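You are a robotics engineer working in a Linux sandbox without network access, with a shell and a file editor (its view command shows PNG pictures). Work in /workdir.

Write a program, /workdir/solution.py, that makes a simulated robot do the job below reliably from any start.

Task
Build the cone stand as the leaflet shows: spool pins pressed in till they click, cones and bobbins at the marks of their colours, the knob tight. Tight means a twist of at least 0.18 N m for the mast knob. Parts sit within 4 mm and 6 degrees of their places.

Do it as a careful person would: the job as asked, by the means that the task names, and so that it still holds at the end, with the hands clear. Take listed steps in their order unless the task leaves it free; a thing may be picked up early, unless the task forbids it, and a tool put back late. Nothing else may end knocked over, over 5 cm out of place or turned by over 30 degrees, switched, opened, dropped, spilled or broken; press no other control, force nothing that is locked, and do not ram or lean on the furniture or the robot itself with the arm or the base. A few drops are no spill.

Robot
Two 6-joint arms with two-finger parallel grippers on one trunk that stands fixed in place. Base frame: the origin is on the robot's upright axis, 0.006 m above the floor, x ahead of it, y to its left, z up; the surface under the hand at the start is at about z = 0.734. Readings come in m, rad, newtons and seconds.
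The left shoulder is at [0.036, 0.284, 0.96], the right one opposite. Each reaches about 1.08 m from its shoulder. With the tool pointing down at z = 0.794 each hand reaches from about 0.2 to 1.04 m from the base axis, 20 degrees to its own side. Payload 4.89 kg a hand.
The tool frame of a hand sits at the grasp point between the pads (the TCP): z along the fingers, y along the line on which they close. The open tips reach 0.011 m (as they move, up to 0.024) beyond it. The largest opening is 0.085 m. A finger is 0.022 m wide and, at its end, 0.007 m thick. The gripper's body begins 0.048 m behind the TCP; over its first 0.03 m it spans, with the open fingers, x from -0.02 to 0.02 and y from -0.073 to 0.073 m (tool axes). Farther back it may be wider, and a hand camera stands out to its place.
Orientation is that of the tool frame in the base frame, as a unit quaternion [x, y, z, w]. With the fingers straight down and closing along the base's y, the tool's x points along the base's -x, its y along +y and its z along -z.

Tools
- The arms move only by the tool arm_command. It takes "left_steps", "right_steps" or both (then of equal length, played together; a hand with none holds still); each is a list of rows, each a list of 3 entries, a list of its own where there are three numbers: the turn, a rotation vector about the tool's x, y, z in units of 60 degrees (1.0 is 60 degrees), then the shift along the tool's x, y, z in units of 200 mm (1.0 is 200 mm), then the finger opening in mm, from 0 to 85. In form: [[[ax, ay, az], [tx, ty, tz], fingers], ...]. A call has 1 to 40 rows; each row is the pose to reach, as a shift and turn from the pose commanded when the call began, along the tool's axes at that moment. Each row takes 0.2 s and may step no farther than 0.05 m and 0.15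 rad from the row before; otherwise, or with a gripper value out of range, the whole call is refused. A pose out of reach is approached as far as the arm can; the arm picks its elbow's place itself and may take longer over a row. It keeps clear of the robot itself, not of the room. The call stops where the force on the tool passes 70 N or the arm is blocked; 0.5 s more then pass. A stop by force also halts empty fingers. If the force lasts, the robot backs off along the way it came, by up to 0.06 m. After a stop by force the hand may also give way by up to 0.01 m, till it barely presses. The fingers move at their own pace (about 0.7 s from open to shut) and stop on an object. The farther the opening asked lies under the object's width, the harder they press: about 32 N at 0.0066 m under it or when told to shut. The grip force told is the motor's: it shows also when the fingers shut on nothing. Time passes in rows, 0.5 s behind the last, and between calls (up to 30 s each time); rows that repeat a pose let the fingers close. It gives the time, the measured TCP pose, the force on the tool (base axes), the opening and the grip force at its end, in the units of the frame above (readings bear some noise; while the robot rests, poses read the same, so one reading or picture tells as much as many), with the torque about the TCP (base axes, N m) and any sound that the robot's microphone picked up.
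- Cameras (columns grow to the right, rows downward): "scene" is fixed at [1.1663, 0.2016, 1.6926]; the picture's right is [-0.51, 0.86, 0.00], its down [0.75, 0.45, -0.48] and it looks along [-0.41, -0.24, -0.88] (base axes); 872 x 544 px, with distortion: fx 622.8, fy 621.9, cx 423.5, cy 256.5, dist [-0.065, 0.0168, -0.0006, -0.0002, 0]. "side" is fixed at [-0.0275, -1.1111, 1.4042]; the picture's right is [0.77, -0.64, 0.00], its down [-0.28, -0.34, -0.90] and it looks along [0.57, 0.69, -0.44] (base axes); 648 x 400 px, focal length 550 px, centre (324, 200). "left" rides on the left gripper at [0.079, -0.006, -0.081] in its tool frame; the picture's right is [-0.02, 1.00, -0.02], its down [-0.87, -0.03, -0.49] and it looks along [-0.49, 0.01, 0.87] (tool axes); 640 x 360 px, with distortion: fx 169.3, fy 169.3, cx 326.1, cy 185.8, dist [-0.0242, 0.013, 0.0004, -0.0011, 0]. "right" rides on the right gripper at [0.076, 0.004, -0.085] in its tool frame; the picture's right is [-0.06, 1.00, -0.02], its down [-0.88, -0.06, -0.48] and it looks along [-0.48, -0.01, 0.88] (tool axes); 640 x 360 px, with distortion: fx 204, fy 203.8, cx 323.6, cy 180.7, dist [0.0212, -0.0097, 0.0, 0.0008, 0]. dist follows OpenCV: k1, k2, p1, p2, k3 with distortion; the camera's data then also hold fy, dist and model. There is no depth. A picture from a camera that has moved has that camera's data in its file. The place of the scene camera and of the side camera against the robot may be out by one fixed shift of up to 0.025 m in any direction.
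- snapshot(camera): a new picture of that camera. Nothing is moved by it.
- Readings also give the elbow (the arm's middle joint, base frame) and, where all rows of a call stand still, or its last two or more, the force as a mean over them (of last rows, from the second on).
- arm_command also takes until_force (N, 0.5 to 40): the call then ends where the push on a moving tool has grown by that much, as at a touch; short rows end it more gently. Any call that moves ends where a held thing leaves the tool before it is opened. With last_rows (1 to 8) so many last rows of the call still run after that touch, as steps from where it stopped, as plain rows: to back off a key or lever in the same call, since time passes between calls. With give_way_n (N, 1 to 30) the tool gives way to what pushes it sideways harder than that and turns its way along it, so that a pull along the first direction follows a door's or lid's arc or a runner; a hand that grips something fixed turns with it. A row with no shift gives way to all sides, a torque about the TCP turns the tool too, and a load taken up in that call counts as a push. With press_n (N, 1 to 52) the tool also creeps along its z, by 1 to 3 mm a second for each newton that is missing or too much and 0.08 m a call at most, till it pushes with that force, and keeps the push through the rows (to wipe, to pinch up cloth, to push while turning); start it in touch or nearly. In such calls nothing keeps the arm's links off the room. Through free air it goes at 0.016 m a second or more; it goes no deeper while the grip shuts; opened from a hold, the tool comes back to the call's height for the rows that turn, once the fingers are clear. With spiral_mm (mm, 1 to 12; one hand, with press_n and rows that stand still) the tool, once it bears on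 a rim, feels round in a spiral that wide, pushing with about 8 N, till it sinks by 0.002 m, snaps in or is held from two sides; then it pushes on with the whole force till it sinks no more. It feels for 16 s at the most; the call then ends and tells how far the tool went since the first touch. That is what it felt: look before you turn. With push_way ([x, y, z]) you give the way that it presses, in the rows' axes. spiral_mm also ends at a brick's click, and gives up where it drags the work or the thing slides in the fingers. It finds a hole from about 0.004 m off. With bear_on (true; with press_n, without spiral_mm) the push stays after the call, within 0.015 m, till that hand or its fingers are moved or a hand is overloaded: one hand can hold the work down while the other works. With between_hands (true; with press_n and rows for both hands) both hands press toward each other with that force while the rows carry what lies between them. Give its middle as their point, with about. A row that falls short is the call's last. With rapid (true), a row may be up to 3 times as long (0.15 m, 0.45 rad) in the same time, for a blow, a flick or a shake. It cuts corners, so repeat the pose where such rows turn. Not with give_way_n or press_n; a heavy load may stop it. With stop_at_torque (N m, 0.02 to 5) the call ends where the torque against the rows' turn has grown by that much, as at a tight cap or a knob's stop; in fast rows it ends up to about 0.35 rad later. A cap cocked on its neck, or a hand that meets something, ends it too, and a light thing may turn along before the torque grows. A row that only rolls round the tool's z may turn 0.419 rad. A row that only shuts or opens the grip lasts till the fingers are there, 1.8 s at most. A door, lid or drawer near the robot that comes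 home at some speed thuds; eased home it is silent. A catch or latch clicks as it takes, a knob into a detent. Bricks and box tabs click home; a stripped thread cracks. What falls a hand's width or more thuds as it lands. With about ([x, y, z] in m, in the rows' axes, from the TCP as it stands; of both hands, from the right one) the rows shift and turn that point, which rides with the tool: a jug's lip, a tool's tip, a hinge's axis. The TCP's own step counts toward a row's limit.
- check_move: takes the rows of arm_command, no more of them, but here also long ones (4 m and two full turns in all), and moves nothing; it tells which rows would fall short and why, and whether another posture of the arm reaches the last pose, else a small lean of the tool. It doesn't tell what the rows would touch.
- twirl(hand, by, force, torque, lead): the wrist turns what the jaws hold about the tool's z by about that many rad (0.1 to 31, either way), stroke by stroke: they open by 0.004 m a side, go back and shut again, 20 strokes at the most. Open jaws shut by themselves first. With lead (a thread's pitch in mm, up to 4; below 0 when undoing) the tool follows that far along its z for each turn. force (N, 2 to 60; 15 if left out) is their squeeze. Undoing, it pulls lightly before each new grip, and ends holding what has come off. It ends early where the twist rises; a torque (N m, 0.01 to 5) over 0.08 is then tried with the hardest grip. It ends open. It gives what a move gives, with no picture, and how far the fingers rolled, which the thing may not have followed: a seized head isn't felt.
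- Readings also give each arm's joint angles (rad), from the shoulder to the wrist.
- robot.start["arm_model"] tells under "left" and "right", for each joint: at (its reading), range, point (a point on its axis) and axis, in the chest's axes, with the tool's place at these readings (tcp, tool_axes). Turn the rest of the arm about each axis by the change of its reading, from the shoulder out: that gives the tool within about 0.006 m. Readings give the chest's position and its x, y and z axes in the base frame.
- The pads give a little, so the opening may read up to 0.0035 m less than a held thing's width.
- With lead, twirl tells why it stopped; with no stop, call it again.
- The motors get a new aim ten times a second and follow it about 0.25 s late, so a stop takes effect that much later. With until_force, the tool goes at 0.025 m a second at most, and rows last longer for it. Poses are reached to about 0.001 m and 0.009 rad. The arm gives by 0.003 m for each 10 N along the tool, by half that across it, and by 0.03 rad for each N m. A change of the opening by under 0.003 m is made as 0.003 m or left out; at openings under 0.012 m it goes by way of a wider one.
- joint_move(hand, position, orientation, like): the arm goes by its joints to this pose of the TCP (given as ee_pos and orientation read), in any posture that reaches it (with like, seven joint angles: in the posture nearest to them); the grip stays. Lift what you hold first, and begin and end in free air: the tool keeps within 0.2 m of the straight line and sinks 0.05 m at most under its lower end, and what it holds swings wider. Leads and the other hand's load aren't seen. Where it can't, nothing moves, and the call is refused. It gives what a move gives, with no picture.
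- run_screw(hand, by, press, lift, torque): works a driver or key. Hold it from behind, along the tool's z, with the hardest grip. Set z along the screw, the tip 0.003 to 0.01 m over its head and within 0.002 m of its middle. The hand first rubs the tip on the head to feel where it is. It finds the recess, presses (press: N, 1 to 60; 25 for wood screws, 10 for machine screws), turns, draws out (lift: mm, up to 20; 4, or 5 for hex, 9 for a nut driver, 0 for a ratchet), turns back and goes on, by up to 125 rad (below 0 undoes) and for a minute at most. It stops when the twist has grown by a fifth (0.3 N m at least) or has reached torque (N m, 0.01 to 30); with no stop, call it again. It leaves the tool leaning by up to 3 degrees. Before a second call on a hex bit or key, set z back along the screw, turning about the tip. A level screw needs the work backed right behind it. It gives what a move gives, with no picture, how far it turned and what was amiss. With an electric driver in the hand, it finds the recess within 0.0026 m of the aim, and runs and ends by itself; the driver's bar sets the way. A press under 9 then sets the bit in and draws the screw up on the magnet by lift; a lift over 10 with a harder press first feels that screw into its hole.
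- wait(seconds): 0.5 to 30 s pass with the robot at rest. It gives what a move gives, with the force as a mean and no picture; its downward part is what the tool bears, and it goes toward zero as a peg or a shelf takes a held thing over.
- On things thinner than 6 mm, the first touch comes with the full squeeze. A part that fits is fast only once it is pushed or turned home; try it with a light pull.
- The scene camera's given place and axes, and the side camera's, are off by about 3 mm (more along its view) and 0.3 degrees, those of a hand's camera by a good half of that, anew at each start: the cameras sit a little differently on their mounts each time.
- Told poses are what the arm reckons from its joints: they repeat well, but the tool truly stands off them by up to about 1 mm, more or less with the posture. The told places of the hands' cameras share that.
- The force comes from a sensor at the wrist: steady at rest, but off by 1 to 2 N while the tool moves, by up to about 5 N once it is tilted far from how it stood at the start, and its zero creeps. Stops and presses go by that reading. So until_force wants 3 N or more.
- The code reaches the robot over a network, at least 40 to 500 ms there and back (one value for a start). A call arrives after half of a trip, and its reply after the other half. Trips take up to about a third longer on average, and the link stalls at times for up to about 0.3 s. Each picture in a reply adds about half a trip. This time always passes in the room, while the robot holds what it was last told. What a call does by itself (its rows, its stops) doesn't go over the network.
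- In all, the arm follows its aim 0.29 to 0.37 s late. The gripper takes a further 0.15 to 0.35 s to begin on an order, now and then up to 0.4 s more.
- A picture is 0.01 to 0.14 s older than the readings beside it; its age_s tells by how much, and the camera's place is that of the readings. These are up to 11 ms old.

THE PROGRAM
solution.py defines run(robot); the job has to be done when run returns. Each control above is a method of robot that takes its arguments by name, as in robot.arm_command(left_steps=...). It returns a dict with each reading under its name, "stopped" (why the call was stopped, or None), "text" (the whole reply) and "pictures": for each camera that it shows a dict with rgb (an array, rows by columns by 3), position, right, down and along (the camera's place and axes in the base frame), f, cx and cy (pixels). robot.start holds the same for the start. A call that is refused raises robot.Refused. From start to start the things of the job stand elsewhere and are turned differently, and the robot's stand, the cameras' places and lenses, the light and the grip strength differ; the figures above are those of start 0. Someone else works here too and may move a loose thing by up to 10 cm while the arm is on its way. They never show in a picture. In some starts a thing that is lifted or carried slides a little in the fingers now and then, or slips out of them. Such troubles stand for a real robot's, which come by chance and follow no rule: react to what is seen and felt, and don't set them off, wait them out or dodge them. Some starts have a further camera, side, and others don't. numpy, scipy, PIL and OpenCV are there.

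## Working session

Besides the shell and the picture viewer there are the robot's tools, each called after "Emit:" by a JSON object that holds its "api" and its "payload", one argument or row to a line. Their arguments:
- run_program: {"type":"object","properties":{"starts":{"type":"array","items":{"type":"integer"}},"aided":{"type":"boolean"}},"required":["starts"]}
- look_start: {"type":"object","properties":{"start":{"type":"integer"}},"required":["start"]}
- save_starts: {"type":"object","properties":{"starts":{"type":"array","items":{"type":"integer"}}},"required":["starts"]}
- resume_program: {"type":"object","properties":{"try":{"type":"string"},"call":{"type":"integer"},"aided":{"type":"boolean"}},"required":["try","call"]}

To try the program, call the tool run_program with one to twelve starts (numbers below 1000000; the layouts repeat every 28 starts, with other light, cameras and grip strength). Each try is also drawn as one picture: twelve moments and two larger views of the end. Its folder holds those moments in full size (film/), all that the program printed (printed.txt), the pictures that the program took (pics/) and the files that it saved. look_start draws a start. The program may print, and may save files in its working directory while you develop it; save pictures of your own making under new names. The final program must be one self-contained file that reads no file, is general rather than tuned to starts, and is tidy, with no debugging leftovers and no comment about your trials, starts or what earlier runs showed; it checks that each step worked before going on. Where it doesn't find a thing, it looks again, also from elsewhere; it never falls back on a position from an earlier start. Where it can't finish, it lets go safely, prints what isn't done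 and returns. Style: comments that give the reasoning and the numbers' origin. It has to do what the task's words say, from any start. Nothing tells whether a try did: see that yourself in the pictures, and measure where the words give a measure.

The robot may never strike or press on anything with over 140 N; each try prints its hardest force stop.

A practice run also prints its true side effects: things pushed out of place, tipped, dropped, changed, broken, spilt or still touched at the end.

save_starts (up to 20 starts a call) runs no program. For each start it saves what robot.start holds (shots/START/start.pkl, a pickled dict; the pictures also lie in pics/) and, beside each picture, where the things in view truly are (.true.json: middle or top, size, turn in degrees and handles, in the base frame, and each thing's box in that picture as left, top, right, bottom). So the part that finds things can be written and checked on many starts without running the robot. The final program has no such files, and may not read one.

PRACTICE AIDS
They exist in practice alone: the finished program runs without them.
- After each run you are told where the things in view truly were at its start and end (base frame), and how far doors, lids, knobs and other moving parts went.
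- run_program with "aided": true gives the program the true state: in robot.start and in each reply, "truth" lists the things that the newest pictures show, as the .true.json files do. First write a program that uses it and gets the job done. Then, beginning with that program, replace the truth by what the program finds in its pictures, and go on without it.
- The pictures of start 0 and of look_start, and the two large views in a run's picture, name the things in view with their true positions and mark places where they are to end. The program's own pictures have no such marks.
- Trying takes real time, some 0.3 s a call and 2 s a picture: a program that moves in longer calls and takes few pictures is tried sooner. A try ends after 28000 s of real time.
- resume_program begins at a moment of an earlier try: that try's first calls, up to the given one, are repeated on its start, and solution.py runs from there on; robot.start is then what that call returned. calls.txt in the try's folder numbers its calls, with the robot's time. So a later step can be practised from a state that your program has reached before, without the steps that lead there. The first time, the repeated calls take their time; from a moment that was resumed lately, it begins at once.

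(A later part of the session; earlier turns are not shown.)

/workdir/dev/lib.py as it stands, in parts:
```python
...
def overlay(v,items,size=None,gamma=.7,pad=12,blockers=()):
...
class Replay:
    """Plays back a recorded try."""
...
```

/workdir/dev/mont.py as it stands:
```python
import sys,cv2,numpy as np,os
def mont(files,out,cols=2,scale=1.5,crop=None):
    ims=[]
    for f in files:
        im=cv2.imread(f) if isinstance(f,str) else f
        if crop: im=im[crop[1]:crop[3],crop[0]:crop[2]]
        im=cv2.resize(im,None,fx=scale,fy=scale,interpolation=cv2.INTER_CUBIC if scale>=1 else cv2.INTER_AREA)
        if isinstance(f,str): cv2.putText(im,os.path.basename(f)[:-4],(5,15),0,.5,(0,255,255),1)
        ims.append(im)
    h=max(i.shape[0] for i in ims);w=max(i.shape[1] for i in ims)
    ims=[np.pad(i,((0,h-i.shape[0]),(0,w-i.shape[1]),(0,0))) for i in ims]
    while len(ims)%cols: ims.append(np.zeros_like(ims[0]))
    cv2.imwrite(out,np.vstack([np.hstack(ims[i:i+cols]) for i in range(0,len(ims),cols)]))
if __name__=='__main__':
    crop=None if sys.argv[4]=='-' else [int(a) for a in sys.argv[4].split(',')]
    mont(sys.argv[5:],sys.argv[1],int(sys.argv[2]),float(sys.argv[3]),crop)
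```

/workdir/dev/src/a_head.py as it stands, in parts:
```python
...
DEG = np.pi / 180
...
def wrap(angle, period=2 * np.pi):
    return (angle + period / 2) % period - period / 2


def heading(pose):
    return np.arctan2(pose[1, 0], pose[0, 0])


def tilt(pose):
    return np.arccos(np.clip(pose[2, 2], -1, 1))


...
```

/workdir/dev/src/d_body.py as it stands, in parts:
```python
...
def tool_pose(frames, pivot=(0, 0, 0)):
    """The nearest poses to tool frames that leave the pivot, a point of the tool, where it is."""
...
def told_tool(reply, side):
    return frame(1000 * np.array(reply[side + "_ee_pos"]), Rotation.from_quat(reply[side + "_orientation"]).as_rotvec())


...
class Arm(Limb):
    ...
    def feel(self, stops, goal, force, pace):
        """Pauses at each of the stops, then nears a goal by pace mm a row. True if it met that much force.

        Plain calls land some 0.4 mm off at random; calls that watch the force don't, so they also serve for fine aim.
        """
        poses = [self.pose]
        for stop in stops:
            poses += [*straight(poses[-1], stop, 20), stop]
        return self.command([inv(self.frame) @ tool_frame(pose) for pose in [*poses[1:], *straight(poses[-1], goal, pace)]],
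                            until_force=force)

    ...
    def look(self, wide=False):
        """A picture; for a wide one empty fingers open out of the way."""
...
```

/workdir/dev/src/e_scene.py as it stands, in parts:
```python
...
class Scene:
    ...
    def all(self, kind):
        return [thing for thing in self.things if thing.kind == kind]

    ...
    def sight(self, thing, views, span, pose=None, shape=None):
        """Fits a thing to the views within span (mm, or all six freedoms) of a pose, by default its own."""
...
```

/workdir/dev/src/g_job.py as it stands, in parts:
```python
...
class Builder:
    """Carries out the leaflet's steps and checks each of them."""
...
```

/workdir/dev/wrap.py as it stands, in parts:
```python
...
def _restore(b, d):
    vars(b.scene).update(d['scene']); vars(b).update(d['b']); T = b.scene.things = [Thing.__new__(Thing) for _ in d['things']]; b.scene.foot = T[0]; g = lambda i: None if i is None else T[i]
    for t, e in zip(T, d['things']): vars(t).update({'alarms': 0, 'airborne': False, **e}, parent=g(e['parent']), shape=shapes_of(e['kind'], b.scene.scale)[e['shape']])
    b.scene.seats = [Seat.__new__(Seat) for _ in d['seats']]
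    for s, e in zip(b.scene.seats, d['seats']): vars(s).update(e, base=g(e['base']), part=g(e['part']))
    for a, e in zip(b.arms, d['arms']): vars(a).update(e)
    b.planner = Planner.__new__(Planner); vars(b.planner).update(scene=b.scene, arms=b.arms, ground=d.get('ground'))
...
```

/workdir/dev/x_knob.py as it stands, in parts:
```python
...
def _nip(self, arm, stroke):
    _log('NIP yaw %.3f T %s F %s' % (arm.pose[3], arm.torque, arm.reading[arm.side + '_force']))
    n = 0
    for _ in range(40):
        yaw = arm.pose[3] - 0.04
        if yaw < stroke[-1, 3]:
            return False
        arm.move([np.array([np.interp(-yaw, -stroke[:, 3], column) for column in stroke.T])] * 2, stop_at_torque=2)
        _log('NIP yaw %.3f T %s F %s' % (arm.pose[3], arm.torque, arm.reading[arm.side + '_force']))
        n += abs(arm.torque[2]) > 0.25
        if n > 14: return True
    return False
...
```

```bash
cd /workdir && for s in 47 31; do echo == $s; grep -v -e "things" -e "stop_at_torque': 2" runs/010_start$s/log.txt | cut -c1-200 | sed "s/ as at a touch//; s/until_force/uf/; s/stop_at_torque/sat/"; done
```

```text
== 47
[0 0s] /workdir/runs/010_start47 2 True
[51 118s] CAL table 734.2 scale 0.9809 (array([-0.07,  0.88, -0.1 ]), array([1.19, 1.5 , 1.26]), array([0.53, 0.07, 0.38])) (array([-0.72,  0.46, -0.67]), array([-1.46, -3.19,  3.3 ]), array([0.37, 0.
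[51 118s] MOVE right foot cost 0.9 yaw 2 lean 18 grip [-0. 48. 45.] -> None [ 883. -114.  734.] cpu 66
[53 128s]   refresh foo 81/84/0.2 lea 98/79/1.4 con 89/56/0.5 foot ERR [-0.4  0.3 -0.2] tilt 0
[54 132s]   cmd {'uf': 7} -  z 0.7804 F [0.7, 0.4, 0.4] Tz -0.01 w 0.0422
[65 156s] MOVE right mast cost 0.4 yaw 26 lean -18 grip [  0.   4. 149.] -> foot [ 937. -116.  748.] cpu 69
[67 162s]   refresh rac 90/71/0.4 mas 63/96/0.3 hol 85/100/0.4 hol 88/100/0.1 kno 102/100/0.2 foot ERR [-0.9  0.2 -0.2] tilt 0
[68 167s]   cmd {'uf': 7} -  z 0.8833 F [0.6, -0.2, 0.4] Tz 0.01 w 0.0317
[70 171s]   picked w 17.5 of 17.7 merit 0.64 ERR [  0.5   0.6 -92.6] tilt 0
[73 178s]   refresh foo 70/46/0.7 lea 93/92/1.6 con 95/100/0.8 bob 87/100/0.4 foot ERR [-0.9  0.2 -0.2] tilt 0
[73 178s]   grip [-0.29 -0.1   0.  ] s0.38 sh0.82 [-4.61 -0.15  0.  ] s0.47 sh0.82 ERR [-0.8  0.2 -5.7] tilt 0
[74 185s]   cmd {'uf': 5} -  z 0.8931 F [1.2, 0.1, 0.1] Tz -0.02 w 0.0175
[74 185s]   THREAD mast calls 1 gap -3.9
[77 189s]   refresh foo 70/62/0.5 lea 94/95/1.6 foot ERR [-0.9  0.2 -0.2] tilt 0
[77 189s]   confirm mast m0.34 sh0.90 [-0.06  0.31  0.11] t0.1 ERR [ 0.1 -0.  -0.9] tilt 0
[77 189s] MOVE right bar cost 2.0 yaw 80 lean -30 grip [ 7.  0. 28.] -> mast [ 937. -116.  910.] cpu 71
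[80 196s]   refresh foo 93/34/0.8 bar 92/82/0.2 hol 91/100/0.6 bob 101/100/0.3 bob 101/100/0.4 foot ERR [-0.9  0.2 -0.2] tilt 0
[81 199s]   cmd {'uf': 7} -  z 0.7628 F [1.7, 0.0, 1.8] Tz -0.08 w 0.0347
[83 202s]   picked w 19.1 of 19.1 merit 0.92 ERR [ -1.    0.6 -34.3] tilt 0
[86 210s]   refresh foo 84/43/0.4 lea 102/47/1.0 con 92/100/0.8 con 86/79/0.5 bob 80/100/0.5 bob 76/100/0.6 foot ERR [-0.9  0.2 -0.2] tilt 0
[86 210s]   grip [-0.19 -0.31  0.  ] s0.75 sh0.66 [-0.12 -0.31  0.  ] s0.76 sh0.66 ERR [ 0.3 -0.5 -0.4] tilt 0
[87 217s]   cmd {'uf': 5} l changed by as much as was asked; the comman  z 0.9387 F [-0.1, 0.5, 0.2] Tz -0.02 w 0.0191
[87 217s]   THREAD bar calls 1 gap 0.8
[90 220s]   refresh foo 83/54/0.6 lea 101/44/1.0 con 92/100/0.8 con 93/100/0.7 con 92/100/0.5 bob 82/100/0.6 bob 76/100/0.7 foot ERR [-0.9  0.2 -0.2] tilt 0
[90 220s]   confirm bar m0.92 sh0.82 [-0.15 -0.05  0.36] t0.0 ERR [ 0.1 -0.  -1.3] tilt 0
[90 220s] MOVE right knob cost 0.9 yaw -1 lean 12 grip [-3.  0. 28.] -> mast [ 937. -116.  922.] cpu 71
[94 229s]   refresh foo 83/50/0.3 rac 98/54/0.6 hol 91/100/0.3 hol 94/87/0.8 hol 97/100/0.4 kno 97/100/0.2 bob 87/47/0.4 bob 101/100/0.3 foot ERR [-0.9  0.2 -0.2] tilt 0
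[95 232s]   cmd {'uf': 7} -  z 0.7615 F [1.2, 0.5, 0.7] Tz 0.01 w 0.0399
[97 234s]   picked w 26.7 of 25.7 merit 0.97 
[99 239s]   refresh foo 83/91/0.2 lea 86/54/1.5 con 96/100/0.3 bob 97/100/0.2 foot ERR [-0.9  0.2 -0.2] tilt 0
[99 239s]   grip [-0.5  -0.02 -0.  ] s0.30 sh0.68 [-1.16 -0.04 -0.  ] s0.37 sh0.68 
[100 244s]   cmd {'uf': 5} l changed by as much as was asked; the comman  z 0.9548 F [0.7, 0.4, 1.4] Tz 0.01 w 0.0267
[100 244s]   THREAD knob calls 1 gap 5.9
[103 247s]   refresh foo 84/91/0.2 lea 89/53/1.6 con 96/100/0.2 bob 96/100/0.1 foot ERR [-0.9  0.2 -0.2] tilt 0
[103 247s]   confirm knob m0.86 sh1.00 [-0.06 -0.19  0.18] t0.1 
[103 247s] STROKE right [ 935.8  -120.09  951.02    1.26    0.31] [ 933.54 -113.72  951.02   -0.58    0.31]
[105 252s]   cmd {'uf': 7} -  z 0.9513 F [0.6, 0.3, 0.7] Tz 0.01 w 0.0399
[108 262s]   cmd {'sat': 0.12} -  z 0.9515 F [1.9, -0.1, 0.8] Tz 0.0 w 0.0267
[112 274s]   cmd {'sat': 0.12} -  z 0.9505 F [1.2, 0.1, 0.6] Tz -0.01 w 0.0267
[116 287s]   cmd {'sat': 0.12} -  z 0.9516 F [1.2, 0.0, 1.0] Tz 0.0 w 0.0264
[120 299s]   cmd {'sat': 0.12} -  z 0.9508 F [1.5, 0.2, 1.1] Tz -0.01 w 0.0264
[124 312s]   cmd {'sat': 0.12} -  z 0.951 F [1.7, 0.0, 1.2] Tz 0.0 w 0.0267
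[128 324s]   cmd {'sat': 0.12} -  z 0.9509 F [1.6, -0.1, 1.0] Tz 0.0 w 0.0271
[132 337s]   cmd {'sat': 0.12} -  z 0.9514 F [1.2, 0.2, 0.8] Tz -0.03 w 0.0271
[136 349s]   cmd {'sat': 0.12} -  z 0.9507 F [1.0, 0.5, 0.7] Tz -0.04 w 0.0277
[140 361s]   cmd {'sat': 0.12} -  z 0.9512 F [1.2, 0.1, 1.4] Tz -0.02 w 0.0277
[144 374s]   cmd {'sat': 0.12} -  z 0.9509 F [1.6, 0.1, 1.0] Tz -0.01 w 0.0271
[148 385s]   cmd {'sat': 0.12} -  z 0.9517 F [1.4, 1.2, 3.5] Tz -0.01 w 0.0271
[152 398s]   cmd {'sat': 0.12} -  z 0.9512 F [1.7, 0.3, 1.0] Tz -0.02 w 0.0267
[156 410s]   cmd {'sat': 0.12} -  z 0.9511 F [1.9, 0.5, 1.3] Tz 0.01 w 0.0264
[160 423s]   cmd {'sat': 0.12} -  z 0.951 F [1.5, -0.2, 1.1] Tz -0.03 w 0.0261
[164 435s]   cmd {'sat': 0.12} -  z 0.9514 F [1.0, 0.0, 1.2] Tz -0.01 w 0.0264
[168 449s]   cmd {'sat': 0.12} -  z 0.951 F [1.3, -0.1, 1.3] Tz 0.01 w 0.0267
[172 460s]   cmd {'sat': 0.12} -  z 0.9513 F [1.8, 0.5, 3.9] Tz -0.01 w 0.0271
[176 471s]   cmd {'sat': 0.12} -  z 0.9513 F [1.2, 0.3, 4.0] Tz 0.0 w 0.0271
[180 482s]   cmd {'sat': 0.12} -  z 0.9514 F [1.3, 1.2, 1.2] Tz 0.0 w 0.0271
[184 492s]   cmd {'sat': 0.12} stopped in row 4 (right hand): the torque gre  z 0.9507 F [0.3, 0.7, 0.2] Tz -0.01 w 0.0277
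[184 492s] NIP yaw 0.919 T [-0.14  0.05 -0.01] F [0.3, 0.7, 0.2]
[185 493s] NIP yaw 0.885 T [-0.09  0.06  0.12] F [0.4, 0.4, 0.3]
[186 494s] NIP yaw 0.844 T [-0.1   0.1   0.08] F [1.3, 0.4, 0.7]
[187 495s] NIP yaw 0.806 T [-0.04  0.1   0.22] F [1.9, 0.2, 2.9]
[188 496s] NIP yaw 0.768 T [-0.04  0.11  0.24] F [2.3, 0.6, 3.4]
[189 498s] NIP yaw 0.732 T [-0.03  0.03  0.28] F [2.7, -0.1, 4.8]
[190 499s] NIP yaw 0.693 T [-0.13  0.02  0.24] F [1.5, 0.3, 4.8]
[191 500s] NIP yaw 0.647 T [-0.08  0.02  0.22] F [2.7, 0.6, 3.2]
[192 501s] NIP yaw 0.606 T [-0.12  0.04  0.18] F [1.9, -0.5, 3.3]
[193 502s] NIP yaw 0.567 T [-0.15  0.05  0.15] F [1.3, 0.2, 3.2]
[194 504s] NIP yaw 0.524 T [-0.08  0.16  0.15] F [0.6, 0.8, 1.2]
[195 505s] NIP yaw 0.483 T [-0.04  0.2   0.08] F [-0.3, 1.3, 1.1]
[196 507s] NIP yaw 0.447 T [-0.02  0.27  0.11] F [0.2, 0.6, 0.7]
[197 508s] NIP yaw 0.408 T [-0.15  0.09  0.2 ] F [-1.0, 0.8, -2.8]
[198 509s] NIP yaw 0.375 T [-0.12  0.12  0.28] F [-1.2, 0.9, -2.5]
[199 510s] NIP yaw 0.329 T [-0.01  0.11  0.34] F [2.5, 0.5, -2.0]
[200 512s] NIP yaw 0.294 T [-0.1   0.16  0.37] F [3.6, -0.4, -2.6]
[201 513s] NIP yaw 0.254 T [-0.18  0.09  0.4 ] F [4.1, 0.2, -3.4]
[202 514s] NIP yaw 0.213 T [-0.24  0.14  0.4 ] F [2.6, -0.9, -4.1]
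[203 515s] NIP yaw 0.183 T [-0.2   0.06  0.46] F [4.1, -0.8, -2.5]
[204 516s] NIP yaw 0.136 T [-0.13  0.03  0.5 ] F [4.4, -0.1, -2.7]
[205 518s] NIP yaw 0.097 T [-0.14  0.04  0.46] F [4.4, -0.4, -1.0]
[206 519s] NIP yaw 0.055 T [-0.1   0.12  0.38] F [3.3, -0.5, -0.8]
[207 521s] NIP yaw 0.012 T [-0.16  0.19  0.34] F [1.0, 0.2, 2.8]
[208 522s] NIP yaw -0.028 T [-0.11  0.15  0.34] F [-2.2, 1.0, 3.9]
[209 523s] NIP yaw -0.071 T [-0.12  0.22  0.3 ] F [-1.0, 0.8, 5.7]
[210 525s] NIP yaw -0.107 T [-0.17  0.17  0.3 ] F [1.2, 0.2, 4.6]
[211 526s] NIP yaw -0.150 T [-0.13  0.11  0.27] F [0.9, 0.4, 4.7]
[214 529s]   refresh foo 82/84/0.2 lea 83/63/0.5 rac 100/74/0.5 con 94/35/0.3 con 92/100/0.2 foot ERR [-0.9  0.2 -0.2] tilt 0
[214 529s]   confirm knob m0.83 sh0.84 [-0.08  0.21  0.01] t0.1 
[214 529s] TIGHT True
[216 536s] END cpu 73 real 780 rss 385
== 31
[0 0s] /workdir/runs/010_start31 2 True
[51 120s] CAL table 747.9 scale 1.0142 (array([-0.12, -1.81,  0.39]), array([-0.93,  1.72,  1.78]), array([ 0.19, -0.04,  0.63])) (array([ 0.44, -1.31, -2.27]), array([ 2.1 , -1.43, -1.95]), array([0.
[51 120s] MOVE left foot cost 0.9 yaw -1 lean 12 grip [-0. 51. 46.] -> None [867.  18. 748.] cpu 67
[56 138s]   refresh foo 81/85/0.1 lea 90/69/1.6 con 89/69/0.1 hol 80/100/0.6 foot ERR [-0.3 -0.2 -0.8] tilt 0
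[57 142s]   cmd {'uf': 7} -  z 0.7936 F [-1.0, 0.5, 0.4] Tz -0.01 w 0.0443
[68 167s] MOVE right mast cost 1.1 yaw -141 lean -30 grip [  0.   7. 153.] -> foot [920.  33. 762.] cpu 70
[73 183s]   refresh rac 82/75/0.2 mas 36/91/0.4 mas 38/91/0.6 hol 88/100/0.6 foot ERR [ 0.   0.3 -0.8] tilt 0
[74 188s]   cmd {'uf': 7} -  z 0.9056 F [0.2, -0.3, -1.0] Tz 0.03 w 0.0315
[76 191s]   picked w 18.5 of 18.3 merit 0.38 ERR [  0.1  -0.5 -90.3] tilt 1
[80 204s]   refresh foo 76/23/1.0 lea 86/100/1.4 con 94/100/0.6 con 95/100/0.4 hol 51/86/0.2 hol 51/86/0.3 foot ERR [ 0.   0.3 -0.8] tilt 0
[80 204s]   grip [-0.01  0.24  0.  ] s0.33 sh0.87 [ 4.12  0.17 -0.  ] s0.32 sh0.86 ERR [ 0.2 -0.2 -1.6] tilt 1
[81 212s]   cmd {'uf': 5} l changed by as much as was asked; the comman  z 0.9146 F [0.1, 0.1, 0.3] Tz 0.03 w 0.0185
[81 212s]   THREAD mast calls 1 gap -0.7
[84 216s]   refresh foo 57/37/0.8 lea 87/100/1.7 con 95/100/0.4 hol 95/100/0.2 foot ERR [ 0.   0.3 -0.8] tilt 0
[84 216s]   confirm mast m0.42 sh0.90 [ 0.06 -0.06  0.14] t0.2 ERR [ 0.3 -0.2 -0.6] tilt 0
[84 216s] MOVE left bar cost 8.7 yaw 40 lean -40 grip [69.  0. 28.] -> mast [920.  33. 929.] cpu 73
[88 231s]   refresh con 98/39/0.3 con 102/42/0.1 con 89/52/0.2 bar 86/99/0.6 cra 78/87/0.6 bob 85/81/0.4 foot ERR [ 0.   0.3 -0.8] tilt 0
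[89 234s]   cmd {'uf': 7} -  z 0.7793 F [0.9, 0.5, 0.0] Tz -0.06 w 0.0279
[91 237s]   picked w 14.1 of 14.2 merit 0.86 ERR [  0.7   0.2 -48.4] tilt 4
[93 243s]   refresh foo 54/61/0.2 foo 54/61/0.3 lea 99/56/1.2 con 94/43/0.2 hol 84/100/0.2 foot ERR [ 0.   0.3 -0.8] tilt 0
[93 243s]   grip [-0.21 -0.03  0.  ] s0.72 sh0.96 [-0.03 -0.03  0.  ] s0.72 sh0.96 ERR [0.6 0.3 0.1] tilt 0
[94 251s]   cmd {'uf': 5} l changed by as much as was asked; the comman  z 0.9581 F [-0.8, -0.5, 0.0] Tz 0.01 w 0.0141
[94 251s]   THREAD bar calls 1 gap -0.0
[97 255s]   refresh foo 58/64/0.7 lea 99/55/1.2 con 75/88/0.1 hol 85/100/0.2 foot ERR [ 0.   0.3 -0.8] tilt 0
[97 255s]   confirm bar m0.86 sh0.98 [-0.09  0.15  0.86] t0.0 ERR [ 0.3 -0.2 -0.5] tilt 0
[97 255s] MOVE left knob cost 1.2 yaw 29 lean -18 grip [ 4.  0. 28.] -> mast [920.  33. 942.] cpu 74
[100 261s]   refresh rac 95/66/0.4 con 0/20/0.5 hol 100/100/0.1 hol 96/100/0.1 kno 0/100/1.4 bob 95/100/0.2 bob 98/100/0.4 foot ERR [ 0.   0.3 -0.8] tilt 0 MISSED knob
[100 261s] SETBACK the knob is not where it was
[107 277s] MOVE left knob cost 1.5 yaw -31 lean 18 grip [-4.  0. 28.] -> mast [920.  33. 942.] cpu 75
[109 283s]   refresh foo 77/73/0.6 lea 46/43/0.5 hol 88/100/0.5 hol 93/95/1.1 hol 85/100/1.2 kno 94/100/0.5 bob 74/32/0.3 foot ERR [ 0.   0.3 -0.8] tilt 0
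[110 286s]   cmd {'uf': 7} -  z 0.7772 F [-1.3, -0.2, 0.4] Tz 0.01 w 0.0403
[112 289s]   picked w 27.5 of 26.6 merit 0.95 
[114 292s]   refresh foo 72/76/0.3 lea 84/76/2.1 con 95/63/0.3 foot ERR [ 0.   0.3 -0.8] tilt 0
[114 292s]   grip [-0.51  0.03 -0.  ] s0.42 sh0.68 [-1.34  0.01  0.  ] s0.49 sh0.68 
[115 298s]   cmd {'uf': 5} l changed by as much as was asked; the comman  z 0.9773 F [-1.1, 0.4, 0.8] Tz 0.0 w 0.0275
[115 298s]   THREAD knob calls 1 gap 6.4
[118 301s]   refresh foo 74/77/0.3 lea 86/72/2.1 con 95/60/0.2 foot ERR [ 0.   0.3 -0.8] tilt 0
[118 301s]   confirm knob m0.85 sh1.00 [-0.13 -0.17  0.46] t0.0 
[118 301s] STROKE left [915.2   30.49 971.29   0.43   0.42] [918.69  38.16 971.29  -1.28   0.42]
[120 306s]   cmd {'uf': 7} -  z 0.9722 F [-1.3, -0.3, 0.6] Tz 0.02 w 0.0397
[123 315s]   cmd {'sat': 0.12} -  z 0.9713 F [-1.7, -0.3, -0.1] Tz 0.06 w 0.0283
[127 327s]   cmd {'sat': 0.12} -  z 0.9714 F [0.0, -0.2, -0.2] Tz 0.03 w 0.0283
[131 339s]   cmd {'sat': 0.12} -  z 0.9717 F [-1.0, 0.4, -0.1] Tz 0.06 w 0.0273
[135 350s]   cmd {'sat': 0.12} -  z 0.9722 F [-0.7, -0.3, 0.7] Tz 0.05 w 0.0279
[139 362s]   cmd {'sat': 0.12} -  z 0.9717 F [-1.1, -0.6, 0.3] Tz 0.04 w 0.0283
[143 376s]   cmd {'sat': 0.12} -  z 0.9723 F [-1.0, -0.3, 3.3] Tz 0.08 w 0.0279
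[147 387s]   cmd {'sat': 0.12} -  z 0.9721 F [-0.7, -0.2, -0.2] Tz 0.05 w 0.0273
[151 400s]   cmd {'sat': 0.12} -  z 0.9717 F [-1.5, -0.2, 0.2] Tz 0.06 w 0.0283
[155 412s]   cmd {'sat': 0.12} -  z 0.9723 F [-1.2, -0.2, 0.4] Tz 0.05 w 0.0283
[159 423s]   cmd {'sat': 0.12} -  z 0.9715 F [-1.3, -0.2, -0.7] Tz 0.03 w 0.0273
[163 435s]   cmd {'sat': 0.12} -  z 0.9723 F [-0.5, -0.5, 2.6] Tz 0.08 w 0.0279
[167 447s]   cmd {'sat': 0.12} -  z 0.9719 F [-1.2, -0.3, -0.6] Tz 0.07 w 0.0283
[171 459s]   cmd {'sat': 0.12} -  z 0.9723 F [-1.1, -0.3, 0.1] Tz 0.06 w 0.0275
[175 472s]   cmd {'sat': 0.12} -  z 0.9719 F [-1.2, -0.6, 3.3] Tz 0.04 w 0.0275
[179 484s]   cmd {'sat': 0.12} -  z 0.9722 F [-1.3, -0.2, -0.2] Tz 0.04 w 0.0283
[183 496s]   cmd {'sat': 0.12} -  z 0.9717 F [-1.5, -0.2, 0.5] Tz 0.05 w 0.0283
[187 509s]   cmd {'sat': 0.12} -  z 0.9726 F [-1.1, -0.7, 3.1] Tz 0.06 w 0.0273
[191 520s]   cmd {'sat': 0.12} -  z 0.9723 F [-1.6, -0.5, 2.8] Tz 0.07 w 0.0279
[195 532s]   cmd {'sat': 0.12} -  z 0.9721 F [-1.2, -0.5, -0.5] Tz 0.07 w 0.0283
[199 544s]   cmd {'sat': 0.12} -  z 0.9718 F [-1.1, -0.2, 0.1] Tz 0.03 w 0.0279
[203 555s]   cmd {'sat': 0.12} -  z 0.9722 F [-1.1, -0.6, -0.4] Tz 0.06 w 0.0273
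[207 566s]   cmd {'sat': 0.12} -  z 0.9716 F [-1.4, -0.3, 0.5] Tz 0.01 w 0.0283
[211 578s]   cmd {'sat': 0.12} stopped in row 12 (left hand): the torque gre  z 0.9724 F [-1.3, 0.2, 0.5] Tz -0.02 w 0.0283
[211 578s] NIP yaw -0.924 T [-0.09 -0.15 -0.02] F [-1.3, 0.2, 0.5]
[212 579s] NIP yaw -0.960 T [-0.01 -0.2   0.07] F [-0.5, -0.1, -0.1]
[213 580s] NIP yaw -1.000 T [ 0.02 -0.25  0.21] F [-0.6, -0.8, 1.9]
[214 581s] NIP yaw -1.038 T [-0.01 -0.25  0.12] F [-0.7, -0.4, 1.9]
[215 583s] NIP yaw -1.080 T [ 0.04 -0.26  0.15] F [-0.4, 0.7, 4.9]
[216 584s] NIP yaw -1.116 T [ 0.07 -0.24  0.15] F [-1.5, -0.6, 4.4]
[217 585s] NIP yaw -1.162 T [ 0.12 -0.33  0.1 ] F [-0.6, -0.2, 4.3]
[218 586s] NIP yaw -1.194 T [ 0.04 -0.26  0.25] F [-0.9, 0.6, 4.5]
[219 588s] NIP yaw -1.232 T [ 0.05 -0.33  0.24] F [-0.7, 0.1, 3.8]
[220 589s] NIP yaw -1.277 T [ 0.02 -0.24  0.27] F [-1.6, 0.1, 4.2]
[224 597s]   cmd {'sat': 0.12} stopped in row 2 (left hand): the torque grew  z 0.9702 F [-0.1, -0.4, -0.1] Tz -0.2 w 0.0279
[224 597s] NIP yaw 0.408 T [-0.21 -0.26 -0.2 ] F [-0.1, -0.4, -0.1]
[225 598s] NIP yaw 0.376 T [-0.15 -0.17 -0.07] F [-0.9, -0.2, -1.5]
[226 600s] NIP yaw 0.345 T [-0.06 -0.26  0.1 ] F [-2.6, 0.3, -2.9]
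[227 601s] NIP yaw 0.306 T [-0.01 -0.2   0.19] F [-2.4, 0.4, -2.7]
[228 602s] NIP yaw 0.267 T [-0.01 -0.28  0.16] F [-1.1, -0.3, -3.4]
[229 603s] NIP yaw 0.226 T [ 0.03 -0.24  0.14] F [-0.1, 1.0, -3.2]
[230 604s] NIP yaw 0.182 T [-0.05 -0.19  0.14] F [-0.9, 0.5, -2.9]
[231 606s] NIP yaw 0.141 T [-0.05 -0.24  0.09] F [-1.6, 0.4, -2.6]
[232 607s] NIP yaw 0.104 T [-0.11 -0.2   0.04] F [-0.6, 0.6, -3.2]
[233 608s] NIP yaw 0.064 T [ 0.05 -0.22  0.12] F [-0.2, -0.1, -1.2]
[234 609s] NIP yaw 0.020 T [ 0.13 -0.18  0.07] F [-2.8, 0.4, 0.2]
[235 612s] NIP yaw -0.018 T [-0.01 -0.23 -0.05] F [-1.5, 0.8, -1.6]
[236 613s] NIP yaw -0.064 T [-0.12 -0.21 -0.06] F [-1.4, 1.0, -1.3]
[237 614s] NIP yaw -0.100 T [ 0.1  -0.23 -0.02] F [-1.8, 1.1, -1.5]
[238 616s] NIP yaw -0.139 T [-0.01 -0.2  -0.04] F [-1.1, 0.6, -0.7]
[239 618s] NIP yaw -0.178 T [-0.04 -0.23  0.24] F [-2.3, 0.2, -5.4]
[240 619s] NIP yaw -0.211 T [-0.01 -0.16  0.28] F [-2.9, 0.6, -8.1]
[241 620s] NIP yaw -0.247 T [-0.05 -0.2   0.37] F [-1.2, -0.4, -9.2]
[242 621s] NIP yaw -0.291 T [ 0.03 -0.16  0.39] F [-1.1, -0.9, -11.7]
[243 622s] NIP yaw -0.327 T [-0.03 -0.3   0.48] F [-1.7, -0.8, -12.1]
[244 624s] NIP yaw -0.368 T [-0.02 -0.18  0.37] F [-0.1, 0.0, -13.9]
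[245 625s] NIP yaw -0.416 T [-0.08 -0.11  0.23] F [0.1, -0.2, -7.7]
[246 626s] NIP yaw -0.449 T [-0.13 -0.28  0.3 ] F [1.4, -0.6, 1.9]
[247 628s] NIP yaw -0.495 T [-0.04 -0.27  0.31] F [0.0, 0.3, 7.6]
[248 629s] NIP yaw -0.537 T [-0.09 -0.23  0.28] F [-2.4, -0.6, 7.3]
[249 630s] NIP yaw -0.572 T [-0.01 -0.26  0.3 ] F [-1.6, 0.5, 5.0]
[250 631s] NIP yaw -0.615 T [-0.01 -0.19  0.27] F [-2.4, -0.5, 4.1]
[251 632s] NIP yaw -0.651 T [ 0.02 -0.3   0.26] F [-1.5, -0.1, 2.6]
[252 634s] NIP yaw -0.696 T [-0.04 -0.28  0.23] F [-1.6, 0.3, 2.4]
[253 635s] NIP yaw -0.739 T [ 0.06 -0.26  0.19] F [-1.3, 0.3, 0.4]
[254 636s] NIP yaw -0.778 T [ 0.03 -0.23  0.16] F [-1.7, 0.3, -2.5]
[255 637s] NIP yaw -0.824 T [ 0.   -0.17  0.01] F [-0.9, -0.3, -2.5]
[256 638s] NIP yaw -0.862 T [ 0.08 -0.3   0.02] F [-0.8, 0.6, -2.1]
[257 640s] NIP yaw -0.897 T [ 0.11 -0.26  0.04] F [-1.4, -0.1, -1.7]
[258 641s] NIP yaw -0.933 T [ 0.04 -0.12  0.25] F [-3.0, 1.4, 1.0]
[259 642s] NIP yaw -0.968 T [ 0.01 -0.21  0.44] F [-1.6, 0.0, 2.7]
[260 643s] NIP yaw -1.013 T [-0.15 -0.25  0.39] F [0.7, -1.3, 1.6]
[261 645s] NIP yaw -1.050 T [-0.06 -0.22  0.4 ] F [-0.5, -0.7, 1.9]
[262 646s] NIP yaw -1.093 T [-0.03 -0.21  0.38] F [-1.2, -0.9, 3.2]
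[265 649s]   refresh foo 66/67/0.1 hol 95/70/0.4 bob 76/100/0.3 foot ERR [ 0.   0.3 -0.8] tilt 0
[265 649s]   confirm knob m0.84 sh0.85 [-0.02  0.16  0.28] t0.1 
[265 649s] TIGHT True
[266 655s] END cpu 77 real 888 rss 398
```

```bash
cd /workdir && cat > dev/lg <<'EOF'
#!/bin/bash
# lg run  -> compact log
cat /workdir/runs/$1/log.txt | sed "s/ as at a touch//; s/until_force/uf/; s/stop_at_torque/sat/; s/l changed by as much as was asked; the comman/TOUCH/"
EOF
chmod +x dev/lg; for s in 56 52; do echo == $s; dev/lg 010_start$s | grep -e NIP -e STROKE -e THREAD -e "stopped in" -e TIGHT -e MOVE -e crack| cut -c1-130 | head -45; done; dev/lg 010_start52 | grep NIP | awk '{gsub(/[\[\]]/," "); printf "%s ", $9}'; python - <<'EOF'
exec(open('/workdir/dev/lib.py').read())
for d,ns in (('010_start47',range(54,59)),('010_start31',range(57,62))):
    r=Replay(d)
    for n,name,kw,o in r.rec:
        if n in ns and name!='snapshot':
            sd='left' if 'left_steps' in kw else 'right'
            print(n,tool_pose(told_tool(o,sd)),o[sd+'_force'],o[sd+'_torque'],o[sd+'_gripper_width'],o[sd+'_grasp_force'],o['stopped'])
EOF
```

```text
== 56
[51 116s] MOVE right mast cost 0.0 yaw 8 lean -0 grip [  0.   0. 146.] -> foot [ 855. -168.  747.] cpu 64
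[59 147s]   THREAD mast calls 1 gap -0.5
[62 150s] MOVE right bar cost 1.2 yaw 194 lean -24 grip [ 6.  0. 28.] -> mast [ 855. -168.  908.] cpu 66
[73 184s]   THREAD bar calls 1 gap 3.1
[76 187s] MOVE right knob cost 0.0 yaw 14 lean 0 grip [ 0.  0. 26.] -> mast [ 855. -168.  919.] cpu 67
[86 211s]   THREAD knob calls 1 gap 5.7
[89 214s] STROKE right [ 855.32 -168.13  946.65    3.11    0.  ] [ 855.32 -168.13  946.65   -2.8    -0.  ]
[135 371s] NIP yaw 1.036 T [-0.01 -0.01 -0.01] F [-0.7, -0.2, 0.0]
[136 372s] NIP yaw 0.999 T [ 0.   -0.09  0.  ] F [-0.5, -0.1, -0.5]
[137 373s] NIP yaw 0.963 T [ 0.09 -0.05  0.17] F [-0.3, -0.7, -0.4]
[138 374s] NIP yaw 0.923 T [-0.05 -0.2   0.21] F [0.9, -0.7, -0.3]
[139 376s] NIP yaw 0.884 T [ 0.13 -0.3   0.23] F [0.0, -2.2, -0.3]
[140 377s] NIP yaw 0.848 T [ 0.02 -0.02  0.24] F [0.5, -0.2, 0.1]
[141 378s] NIP yaw 0.810 T [-0.03 -0.12  0.27] F [-0.3, 0.2, 0.0]
[142 379s] NIP yaw 0.766 T [-0.04 -0.09  0.28] F [-0.6, -0.3, -0.6]
[143 380s] NIP yaw 0.730 T [-0.01 -0.11  0.32] F [-0.5, 0.1, -0.2]
[144 382s] NIP yaw 0.690 T [ 0.   -0.06  0.36] F [-0.3, -0.1, -1.6]
[145 383s] NIP yaw 0.652 T [ 0.02 -0.16  0.39] F [-0.7, -0.3, -0.9]
[146 384s] NIP yaw 0.611 T [-0.02 -0.02  0.4 ] F [-0.3, 0.0, -0.7]
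[147 385s] NIP yaw 0.566 T [-0.06 -0.15  0.34] F [-0.7, 0.4, 0.1]
[148 386s] NIP yaw 0.528 T [ 0.03 -0.13  0.34] F [-0.6, -0.1, 0.2]
[149 387s] NIP yaw 0.491 T [ 0.   -0.1   0.29] F [-0.9, -0.8, -0.2]
[150 388s] NIP yaw 0.443 T [-0.03 -0.22  0.28] F [-1.4, 0.1, -0.1]
[151 390s] NIP yaw 0.407 T [ 0.04 -0.07  0.24] F [-0.3, -0.2, -0.8]
[152 391s] NIP yaw 0.364 T [ 0.01 -0.13  0.21] F [-0.2, -1.2, -0.4]
[153 392s] NIP yaw 0.323 T [ 0.09 -0.23  0.21] F [-1.2, -0.7, -0.9]
[154 393s] NIP yaw 0.281 T [-0.09 -0.15  0.17] F [-0.5, -0.3, -0.1]
[155 394s] NIP yaw 0.243 T [ 0.04 -0.19  0.14] F [-1.4, 0.0, 0.3]
[156 396s] NIP yaw 0.200 T [ 0.11 -0.08  0.12] F [-0.9, -0.3, -1.0]
[157 397s] NIP yaw 0.158 T [-0.02 -0.07  0.1 ] F [-0.6, 0.4, -0.8]
[158 399s] NIP yaw 0.122 T [ 0.16 -0.04  0.05] F [-0.4, -0.5, -0.4]
[159 400s] NIP yaw 0.076 T [ 0.03 -0.02 -0.01] F [-0.2, -0.2, -0.4]
[160 402s] NIP yaw 0.042 T [-0.02 -0.21  0.1 ] F [-1.4, -0.1, -0.6]
[161 403s] NIP yaw 0.004 T [ 0.05 -0.06  0.23] F [-0.6, -0.7, 1.9]
[162 404s] NIP yaw -0.034 T [ 0.11 -0.12  0.31] F [-0.5, 0.1, 2.5]
[163 405s] NIP yaw -0.066 T [ 0.04 -0.13  0.38] F [-1.0, -0.5, 1.9]
[164 406s] NIP yaw -0.110 T [ 0.   -0.09  0.38] F [-0.4, 0.2, 2.2]
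[165 408s] NIP yaw -0.154 T [ 0.02 -0.07  0.34] F [-0.5, -0.3, -0.1]
[166 409s] NIP yaw -0.188 T [-0.01 -0.12  0.31] F [-1.6, 0.6, -0.9]
[169 412s] TIGHT True
== 52
[51 134s] MOVE right mast cost 0.3 yaw 3 lean 12 grip [ -0.  -3. 147.] -> foot [897. -61. 753.] cpu 62
[59 168s]   THREAD mast calls 1 gap -0.1
[62 172s] MOVE left bar cost 2.5 yaw 163 lean -24 grip [ 7.  0. 28.] -> mast [897. -61. 913.] cpu 63
[72 208s]   THREAD bar calls 1 gap 0.8
[84 237s] MOVE right knob cost 0.5 yaw 30 lean 12 grip [-3.  0. 28.] -> mast [897. -61. 925.] cpu 65
[92 260s]   THREAD knob calls 1 gap 6.6
[95 263s] STROKE right [896.79 -63.73 953.54   1.37   0.21] [894.96 -59.34 953.54  -0.58   0.21]
[176 537s] NIP yaw 0.391 T [-0.06 -0.04 -0.19] F [-0.4, 0.1, 1.0]
[177 539s] NIP yaw 0.362 T [-0.09  0.   -0.03] F [-0.2, 1.1, 0.5]
[178 541s] NIP yaw 0.323 T [-0.11  0.01 -0.02] F [-0.3, 0.7, 0.7]
[179 543s] NIP yaw 0.291 T [-0.18  0.02  0.23] F [0.3, -0.1, -0.4]
[180 545s] NIP yaw 0.254 T [-0.17 -0.05  0.19] F [0.0, 1.0, 2.9]
[181 547s] NIP yaw 0.208 T [-0.11 -0.03  0.24] F [0.2, 0.6, 2.2]
[182 548s] NIP yaw 0.169 T [-0.09 -0.14  0.22] F [-0.7, 0.6, 2.9]
[183 550s] NIP yaw 0.130 T [-0.15 -0.1   0.2 ] F [-0.6, 1.3, 0.5]
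[184 551s] NIP yaw 0.091 T [-0.11 -0.1   0.19] F [-0.4, 0.0, 0.7]
[185 554s] NIP yaw 0.048 T [-0.05  0.05  0.16] F [-0.1, 0.7, -1.9]
[186 555s] NIP yaw 0.008 T [-0.09  0.    0.12] F [-0.3, 0.9, -2.2]
[187 557s] NIP yaw -0.034 T [-0.01 -0.04  0.13] F [0.4, -0.4, -2.6]
[188 558s] NIP yaw -0.074 T [-0.06 -0.06  0.09] F [-0.6, 0.3, -0.4]
[189 561s] NIP yaw -0.121 T [-0.11 -0.06  0.01] F [0.0, 1.0, 1.0]
[190 562s] NIP yaw -0.153 T [-0.11 -0.07  0.02] F [-0.7, 1.1, 1.0]
[191 564s] NIP yaw -0.192 T [-0.04 -0.02  0.2 ] F [-0.6, 1.1, 0.4]
[192 565s] NIP yaw -0.228 T [-0.08  0.    0.28] F [-0.7, 1.4, 0.5]
[193 567s] NIP yaw -0.266 T [-0.23  0.    0.31] F [0.2, 0.8, 0.7]
[194 569s] NIP yaw -0.305 T [-0.16  0.02  0.29] F [-0.1, 1.2, 0.6]
[195 571s] NIP yaw -0.348 T [-0.06  0.05  0.32] F [-0.7, 0.7, 1.0]
[196 572s] NIP yaw -0.384 T [-0.14 -0.01  0.34] F [-1.0, 0.8, -0.4]
[197 574s] NIP yaw -0.427 T [-0.06  0.01  0.33] F [-0.4, -0.1, 0.1]
[198 575s] NIP yaw -0.465 T [ 0.   -0.06  0.26] F [0.1, 0.5, -0.1]
[199 578s] NIP yaw -0.510 T [-0.28  0.03  0.13] F [-1.1, 1.0, 3.1]
[200 579s] NIP yaw -0.546 T [-0.13 -0.01  0.19] F [-0.9, 1.0, 3.0]
[204 589s]   cmd {'sat': 0.12} stopped in row 2 (right hand): the torque gre  z 0.9541 F [0.3, 0.4, -0.5] Tz -0.22 w 0.0272
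[204 589s] NIP yaw 1.321 T [-0.09 -0.02 -0.22] F [0.3, 0.4, -0.5]
[205 591s] NIP yaw 1.297 T [-0.06 -0.1  -0.02] F [-0.5, 0.4, -0.2]
[206 592s] NIP yaw 1.260 T [-0.07 -0.09 -0.04] F [-0.4, 0.7, -0.7]
[207 594s] NIP yaw 1.228 T [-0.1  -0.05  0.17] F [-0.1, 1.3, 0.0]
[208 595s] NIP yaw 1.187 T [-0.1  -0.08  0.16] F [0.1, 0.9, 0.1]
[209 597s] NIP yaw 1.142 T [-0.1  -0.07  0.14] F [-0.1, 1.2, -0.5]
[210 599s] NIP yaw 1.102 T [-0.15  0.01  0.03] F [-0.1, 1.6, -0.2]
[211 601s] NIP yaw 1.060 T [-0.01 -0.01  0.06] F [0.3, 0.6, -1.2]
[212 602s] NIP yaw 1.019 T [-0.07 -0.04  0.05] F [0.3, 0.8, -1.0]
[213 604s] NIP yaw 0.978 T [-0.03 -0.08  0.  ] F [-0.2, 0.2, -0.4]
[214 605s] NIP yaw 0.941 T [-0.1  -0.07  0.08] F [0.3, 0.8, -0.1]
[215 607s] NIP yaw 0.904 T [-0.05 -0.01  0.26] F [0.7, 0.7, 1.8]
-0.19 -0.03 -0.02 0.23 0.19 0.24 0.22 0.2 0.19 0.16 0.12 0.13 0.09 0.01 0.02 0.2 0.28 0.31 0.29 0.32 0.34 0.33 0.26 0.13 0.19 -0.22 -0.02 -0.04 0.17 0.16 0.14 0.03 0.06 0.05 0. 0.08 0.26 0.34 0.34 0.31 0.28 0.23 0.21 0.22 0.16 0.15 0.11 0.08 0.04 0.03 -0.02 0. 0.16 0.28 0.3 0.28 0.26 0.24 0.2 0.19 0.17 0.13 0.06 0.07 0.06 0.06 -0.2 -0.05 0.03 0.26 0.21 0.17 0.17 0.12 0.09 0.08 0.05 0.03 0.1 0.21 0.33 0.36 0.33 0.28 0.27 0.26 0.19 0.13 0.16 0.11 0.1 0.08 0.04 0.03 -0.01 0.13 0.26 0.34 0.31 0.25 0.18 0.13 0.17 0.15 0.08 0.12 0.07 -0.06 -0.03 0.04 0.18 0.18 0.17 0.15 0.03 0.07 0.04 -0.05 0.02 -0.04 -0.04 0.13 0.24 0.28 0.27 0.16 0.19 0.12 0.16 0.14 0.08 0.08 0.04 0.05 -0.04 -0.01 -0.07 0.01 0.2 0.3 0.32 0.3 0.25 0.2 0.18 0.19 0.13 0.14 -0.13 -0.02 0.1 0.3 0.25 0.27 0.25 0.18 0.17 0.09 0.12 0.08 0.04 0.04 -0.01 0.14 0.29 0.39 0.33 0.27 0.27 0.24 0.2 0.21 0.17 0.11 0.11 0.09 0.02 0.05 -0.01 0.12 0.25 0.34 0.36 0.3 0.27 0.27 0.23 0.2 0.21 -0.08 -0.04 0.12 0.35 0.33 0.31 0.26 0.25 0.21 0.18 0.16 0.14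 0.11 0.08 0.07 0. 0.13 0.26 0.35 0.26 0.24 0.3 0.26 0.19 0.21 0.19 0.16 0.15 0.12 0.11 0.06 0. 0.08 0.26 0.35 0.37 0.31 0.29 0.22 0.22 0.2 -0.07 -0.05 0.14 0.3 0.3 0.23 0.23 0.25 0.18 0.18 0.15 0.14 0.11 0.1 0. 0.02 0.22 0.34 0.41 0.32 0.31 0.3 0.24 0.23 0.2 0.18 0.15 0.13 0.1 0.08 0. 0.02 0.18 0.29 0.4 0.37 0.31 0.27 0.25 0.23 0.21 -0.05 -0.04 0.32 0.34 0.32 0.26 0.24 0.24 0.21 0.17 0.17 0.12 0.11 0.07 0.03 0.03 0.22 0.31 0.38 0.33 0.31 0.27 0.21 0.21 0.17 0.2 0.14 0.1 0.1 0.06 -0.01 -0.01 0.22 0.32 0.35 0.34 0.28 0.29 0.25 0.21 0.21 -0.04 0.11 0.37 0.28 0.3 0.26 0.24 0.23 0.19 0.19 0.12 0.14 0.1 0.02 0. 0.06 0.2 0.34 0.38 0.31 0.25 0.28 0.27 0.21 0.22 0.18 0.13 0.13 0.11 0.06 0.01 0.07 0.2 0.33 0.39 0.36 0.33 0.3 0.26 54 [951.3  -82.   780.4    0.04   0.31] [0.7, 0.4, 0.4] [-0.05, 0.12, -0.01] 0.0422 0.2 None
55 [951.3  -82.3  780.4    0.04   0.31] [0.8, -0.4, 0.5] [-0.11, -0.15, 0.09] 0.0281 27.7 None
56 [ 931.3  -115.3   779.8    -0.14    0.32] [5.9, 13.5, 0.5] [-0.22, 0.09, 0.54] 0.0281 27.9 None
57 [ 931.3  -115.2   779.8    -0.14    0.32] [0.7, 1.1, 0.5] [-0.13, 0.14, -0.04] 0.0419 0.2 None
58 [ 930.3  -121.3   827.2    -0.16    0.32] [1.0, 0.7, 0.4] [-0.07, 0.16, -0.03] 0.0419 0.1 None
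57 [918.1   26.9  793.6   -0.01   0.21] [-1.0, 0.5, 0.4] [-0.07, -0.14, -0.01] 0.0443 0.1 None
58 [918.    27.   793.8   -0.02   0.21] [-0.7, 0.6, 0.2] [-0.07, -0.27, -0.11] 0.0292 24.8 None
59 [913.5   30.   793.8    0.38   0.2 ] [3.8, -15.6, 0.0] [-0.02, 0.07, -0.58] 0.0344 24.5 None
60 [913.4   29.9  793.8    0.38   0.2 ] [-0.2, -0.2, -0.2] [0.03, -0.05, -0.01] 0.0443 0.1 None
61 [913.7   37.2  843.2    0.41   0.2 ] [-0.9, 0.2, -0.2] [-0.01, -0.15, -0.02] 0.0443 0.2 None
```

```bash
cd /workdir && export OMP_NUM_THREADS=1 OPENBLAS_NUM_THREADS=1 && cat >> dev/lib.py <<'EOF'
def state_at(r,n,after=False):
    """Builder restored from the state saved just before (or after) call n."""
    ks=sorted(r.states);k=min([k for k in ks if k>=n] or ks[-1:]) if after else max([k for k in ks if k<=n] or ks[:1])
    B=Builder(r);_restore(B,copy.deepcopy(r.states[k]));return B
def view_at(r,B,n):
    i=[x[0] for x in r.rec].index(n);side=r.rec[i][2]['camera'];arm=[a for a in B.arms if a.side==side][0]
    arm.reading=[x[3] for x in r.rec[:i] if x[1]!='snapshot'][-1];r.i=i;return arm.look()
def grid(ims,c,out='/workdir/v/m.png'):
    ims=list(ims)
    while len(ims)%c: ims.append(0*ims[0])
    cv2.imwrite(out,np.vstack([np.hstack(ims[i:i+c]) for i in range(0,len(ims),c)]))
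EOF
cat > /tmp/t2.py <<'EOF'
exec(open('/workdir/dev/lib.py').read())
ims=[];raw=[]
for d,n,after in (('010_start47',77,1),('010_start31',84,1),('010_start31',73,0),('010_start56',62,1),('010_start52',62,1)):
    r=Replay(d);B=state_at(r,n,after);v=view_at(r,B,n);m=B.scene.all('mast')[0];s=B.scene.sight(m,[v],(0.4, 0.4, 3, 0.01, 0.005, 0.005));s2=B.scene.sight(m,[v],(1, 1, 1, 0.04, 0.01, 0.01));print(d,s.merit,s2.merit,(s2.frame-m.frame)[:3,3],wrap(heading(s2.frame)-heading(m.frame))/DEG,tilt(s2.frame)/DEG)
    ims.append(overlay(v,[(m.shape,s2.frame)],(260,400)))
grid(ims,5)
EOF
python /tmp/t2.py
```

```text
010_start47 0.3393359155835587 0.3397560835856526 [-0.21  0.71 -0.09] 0.027134961794279298 0.19003967675088942
010_start31 0.4245703780832659 0.4159856541560216 [ 0.24 -0.02 -0.  ] 0.13374451846271454 0.24238598913336473
010_start31 0.3793426166303513 0.3791153579840122 [ 0.17  0.37 -0.07] -0.7371397650243288 0.31665990928035
010_start56 0.47322041748270305 0.47246748537031813 [0.03 0.14 0.03] -0.358956853614183 0.16331391428840072
010_start52 0.574263473779394 0.5757586651589786 [ 0.13  0.05 -0.06] -0.4352007607424731 0.17099189721225747
```

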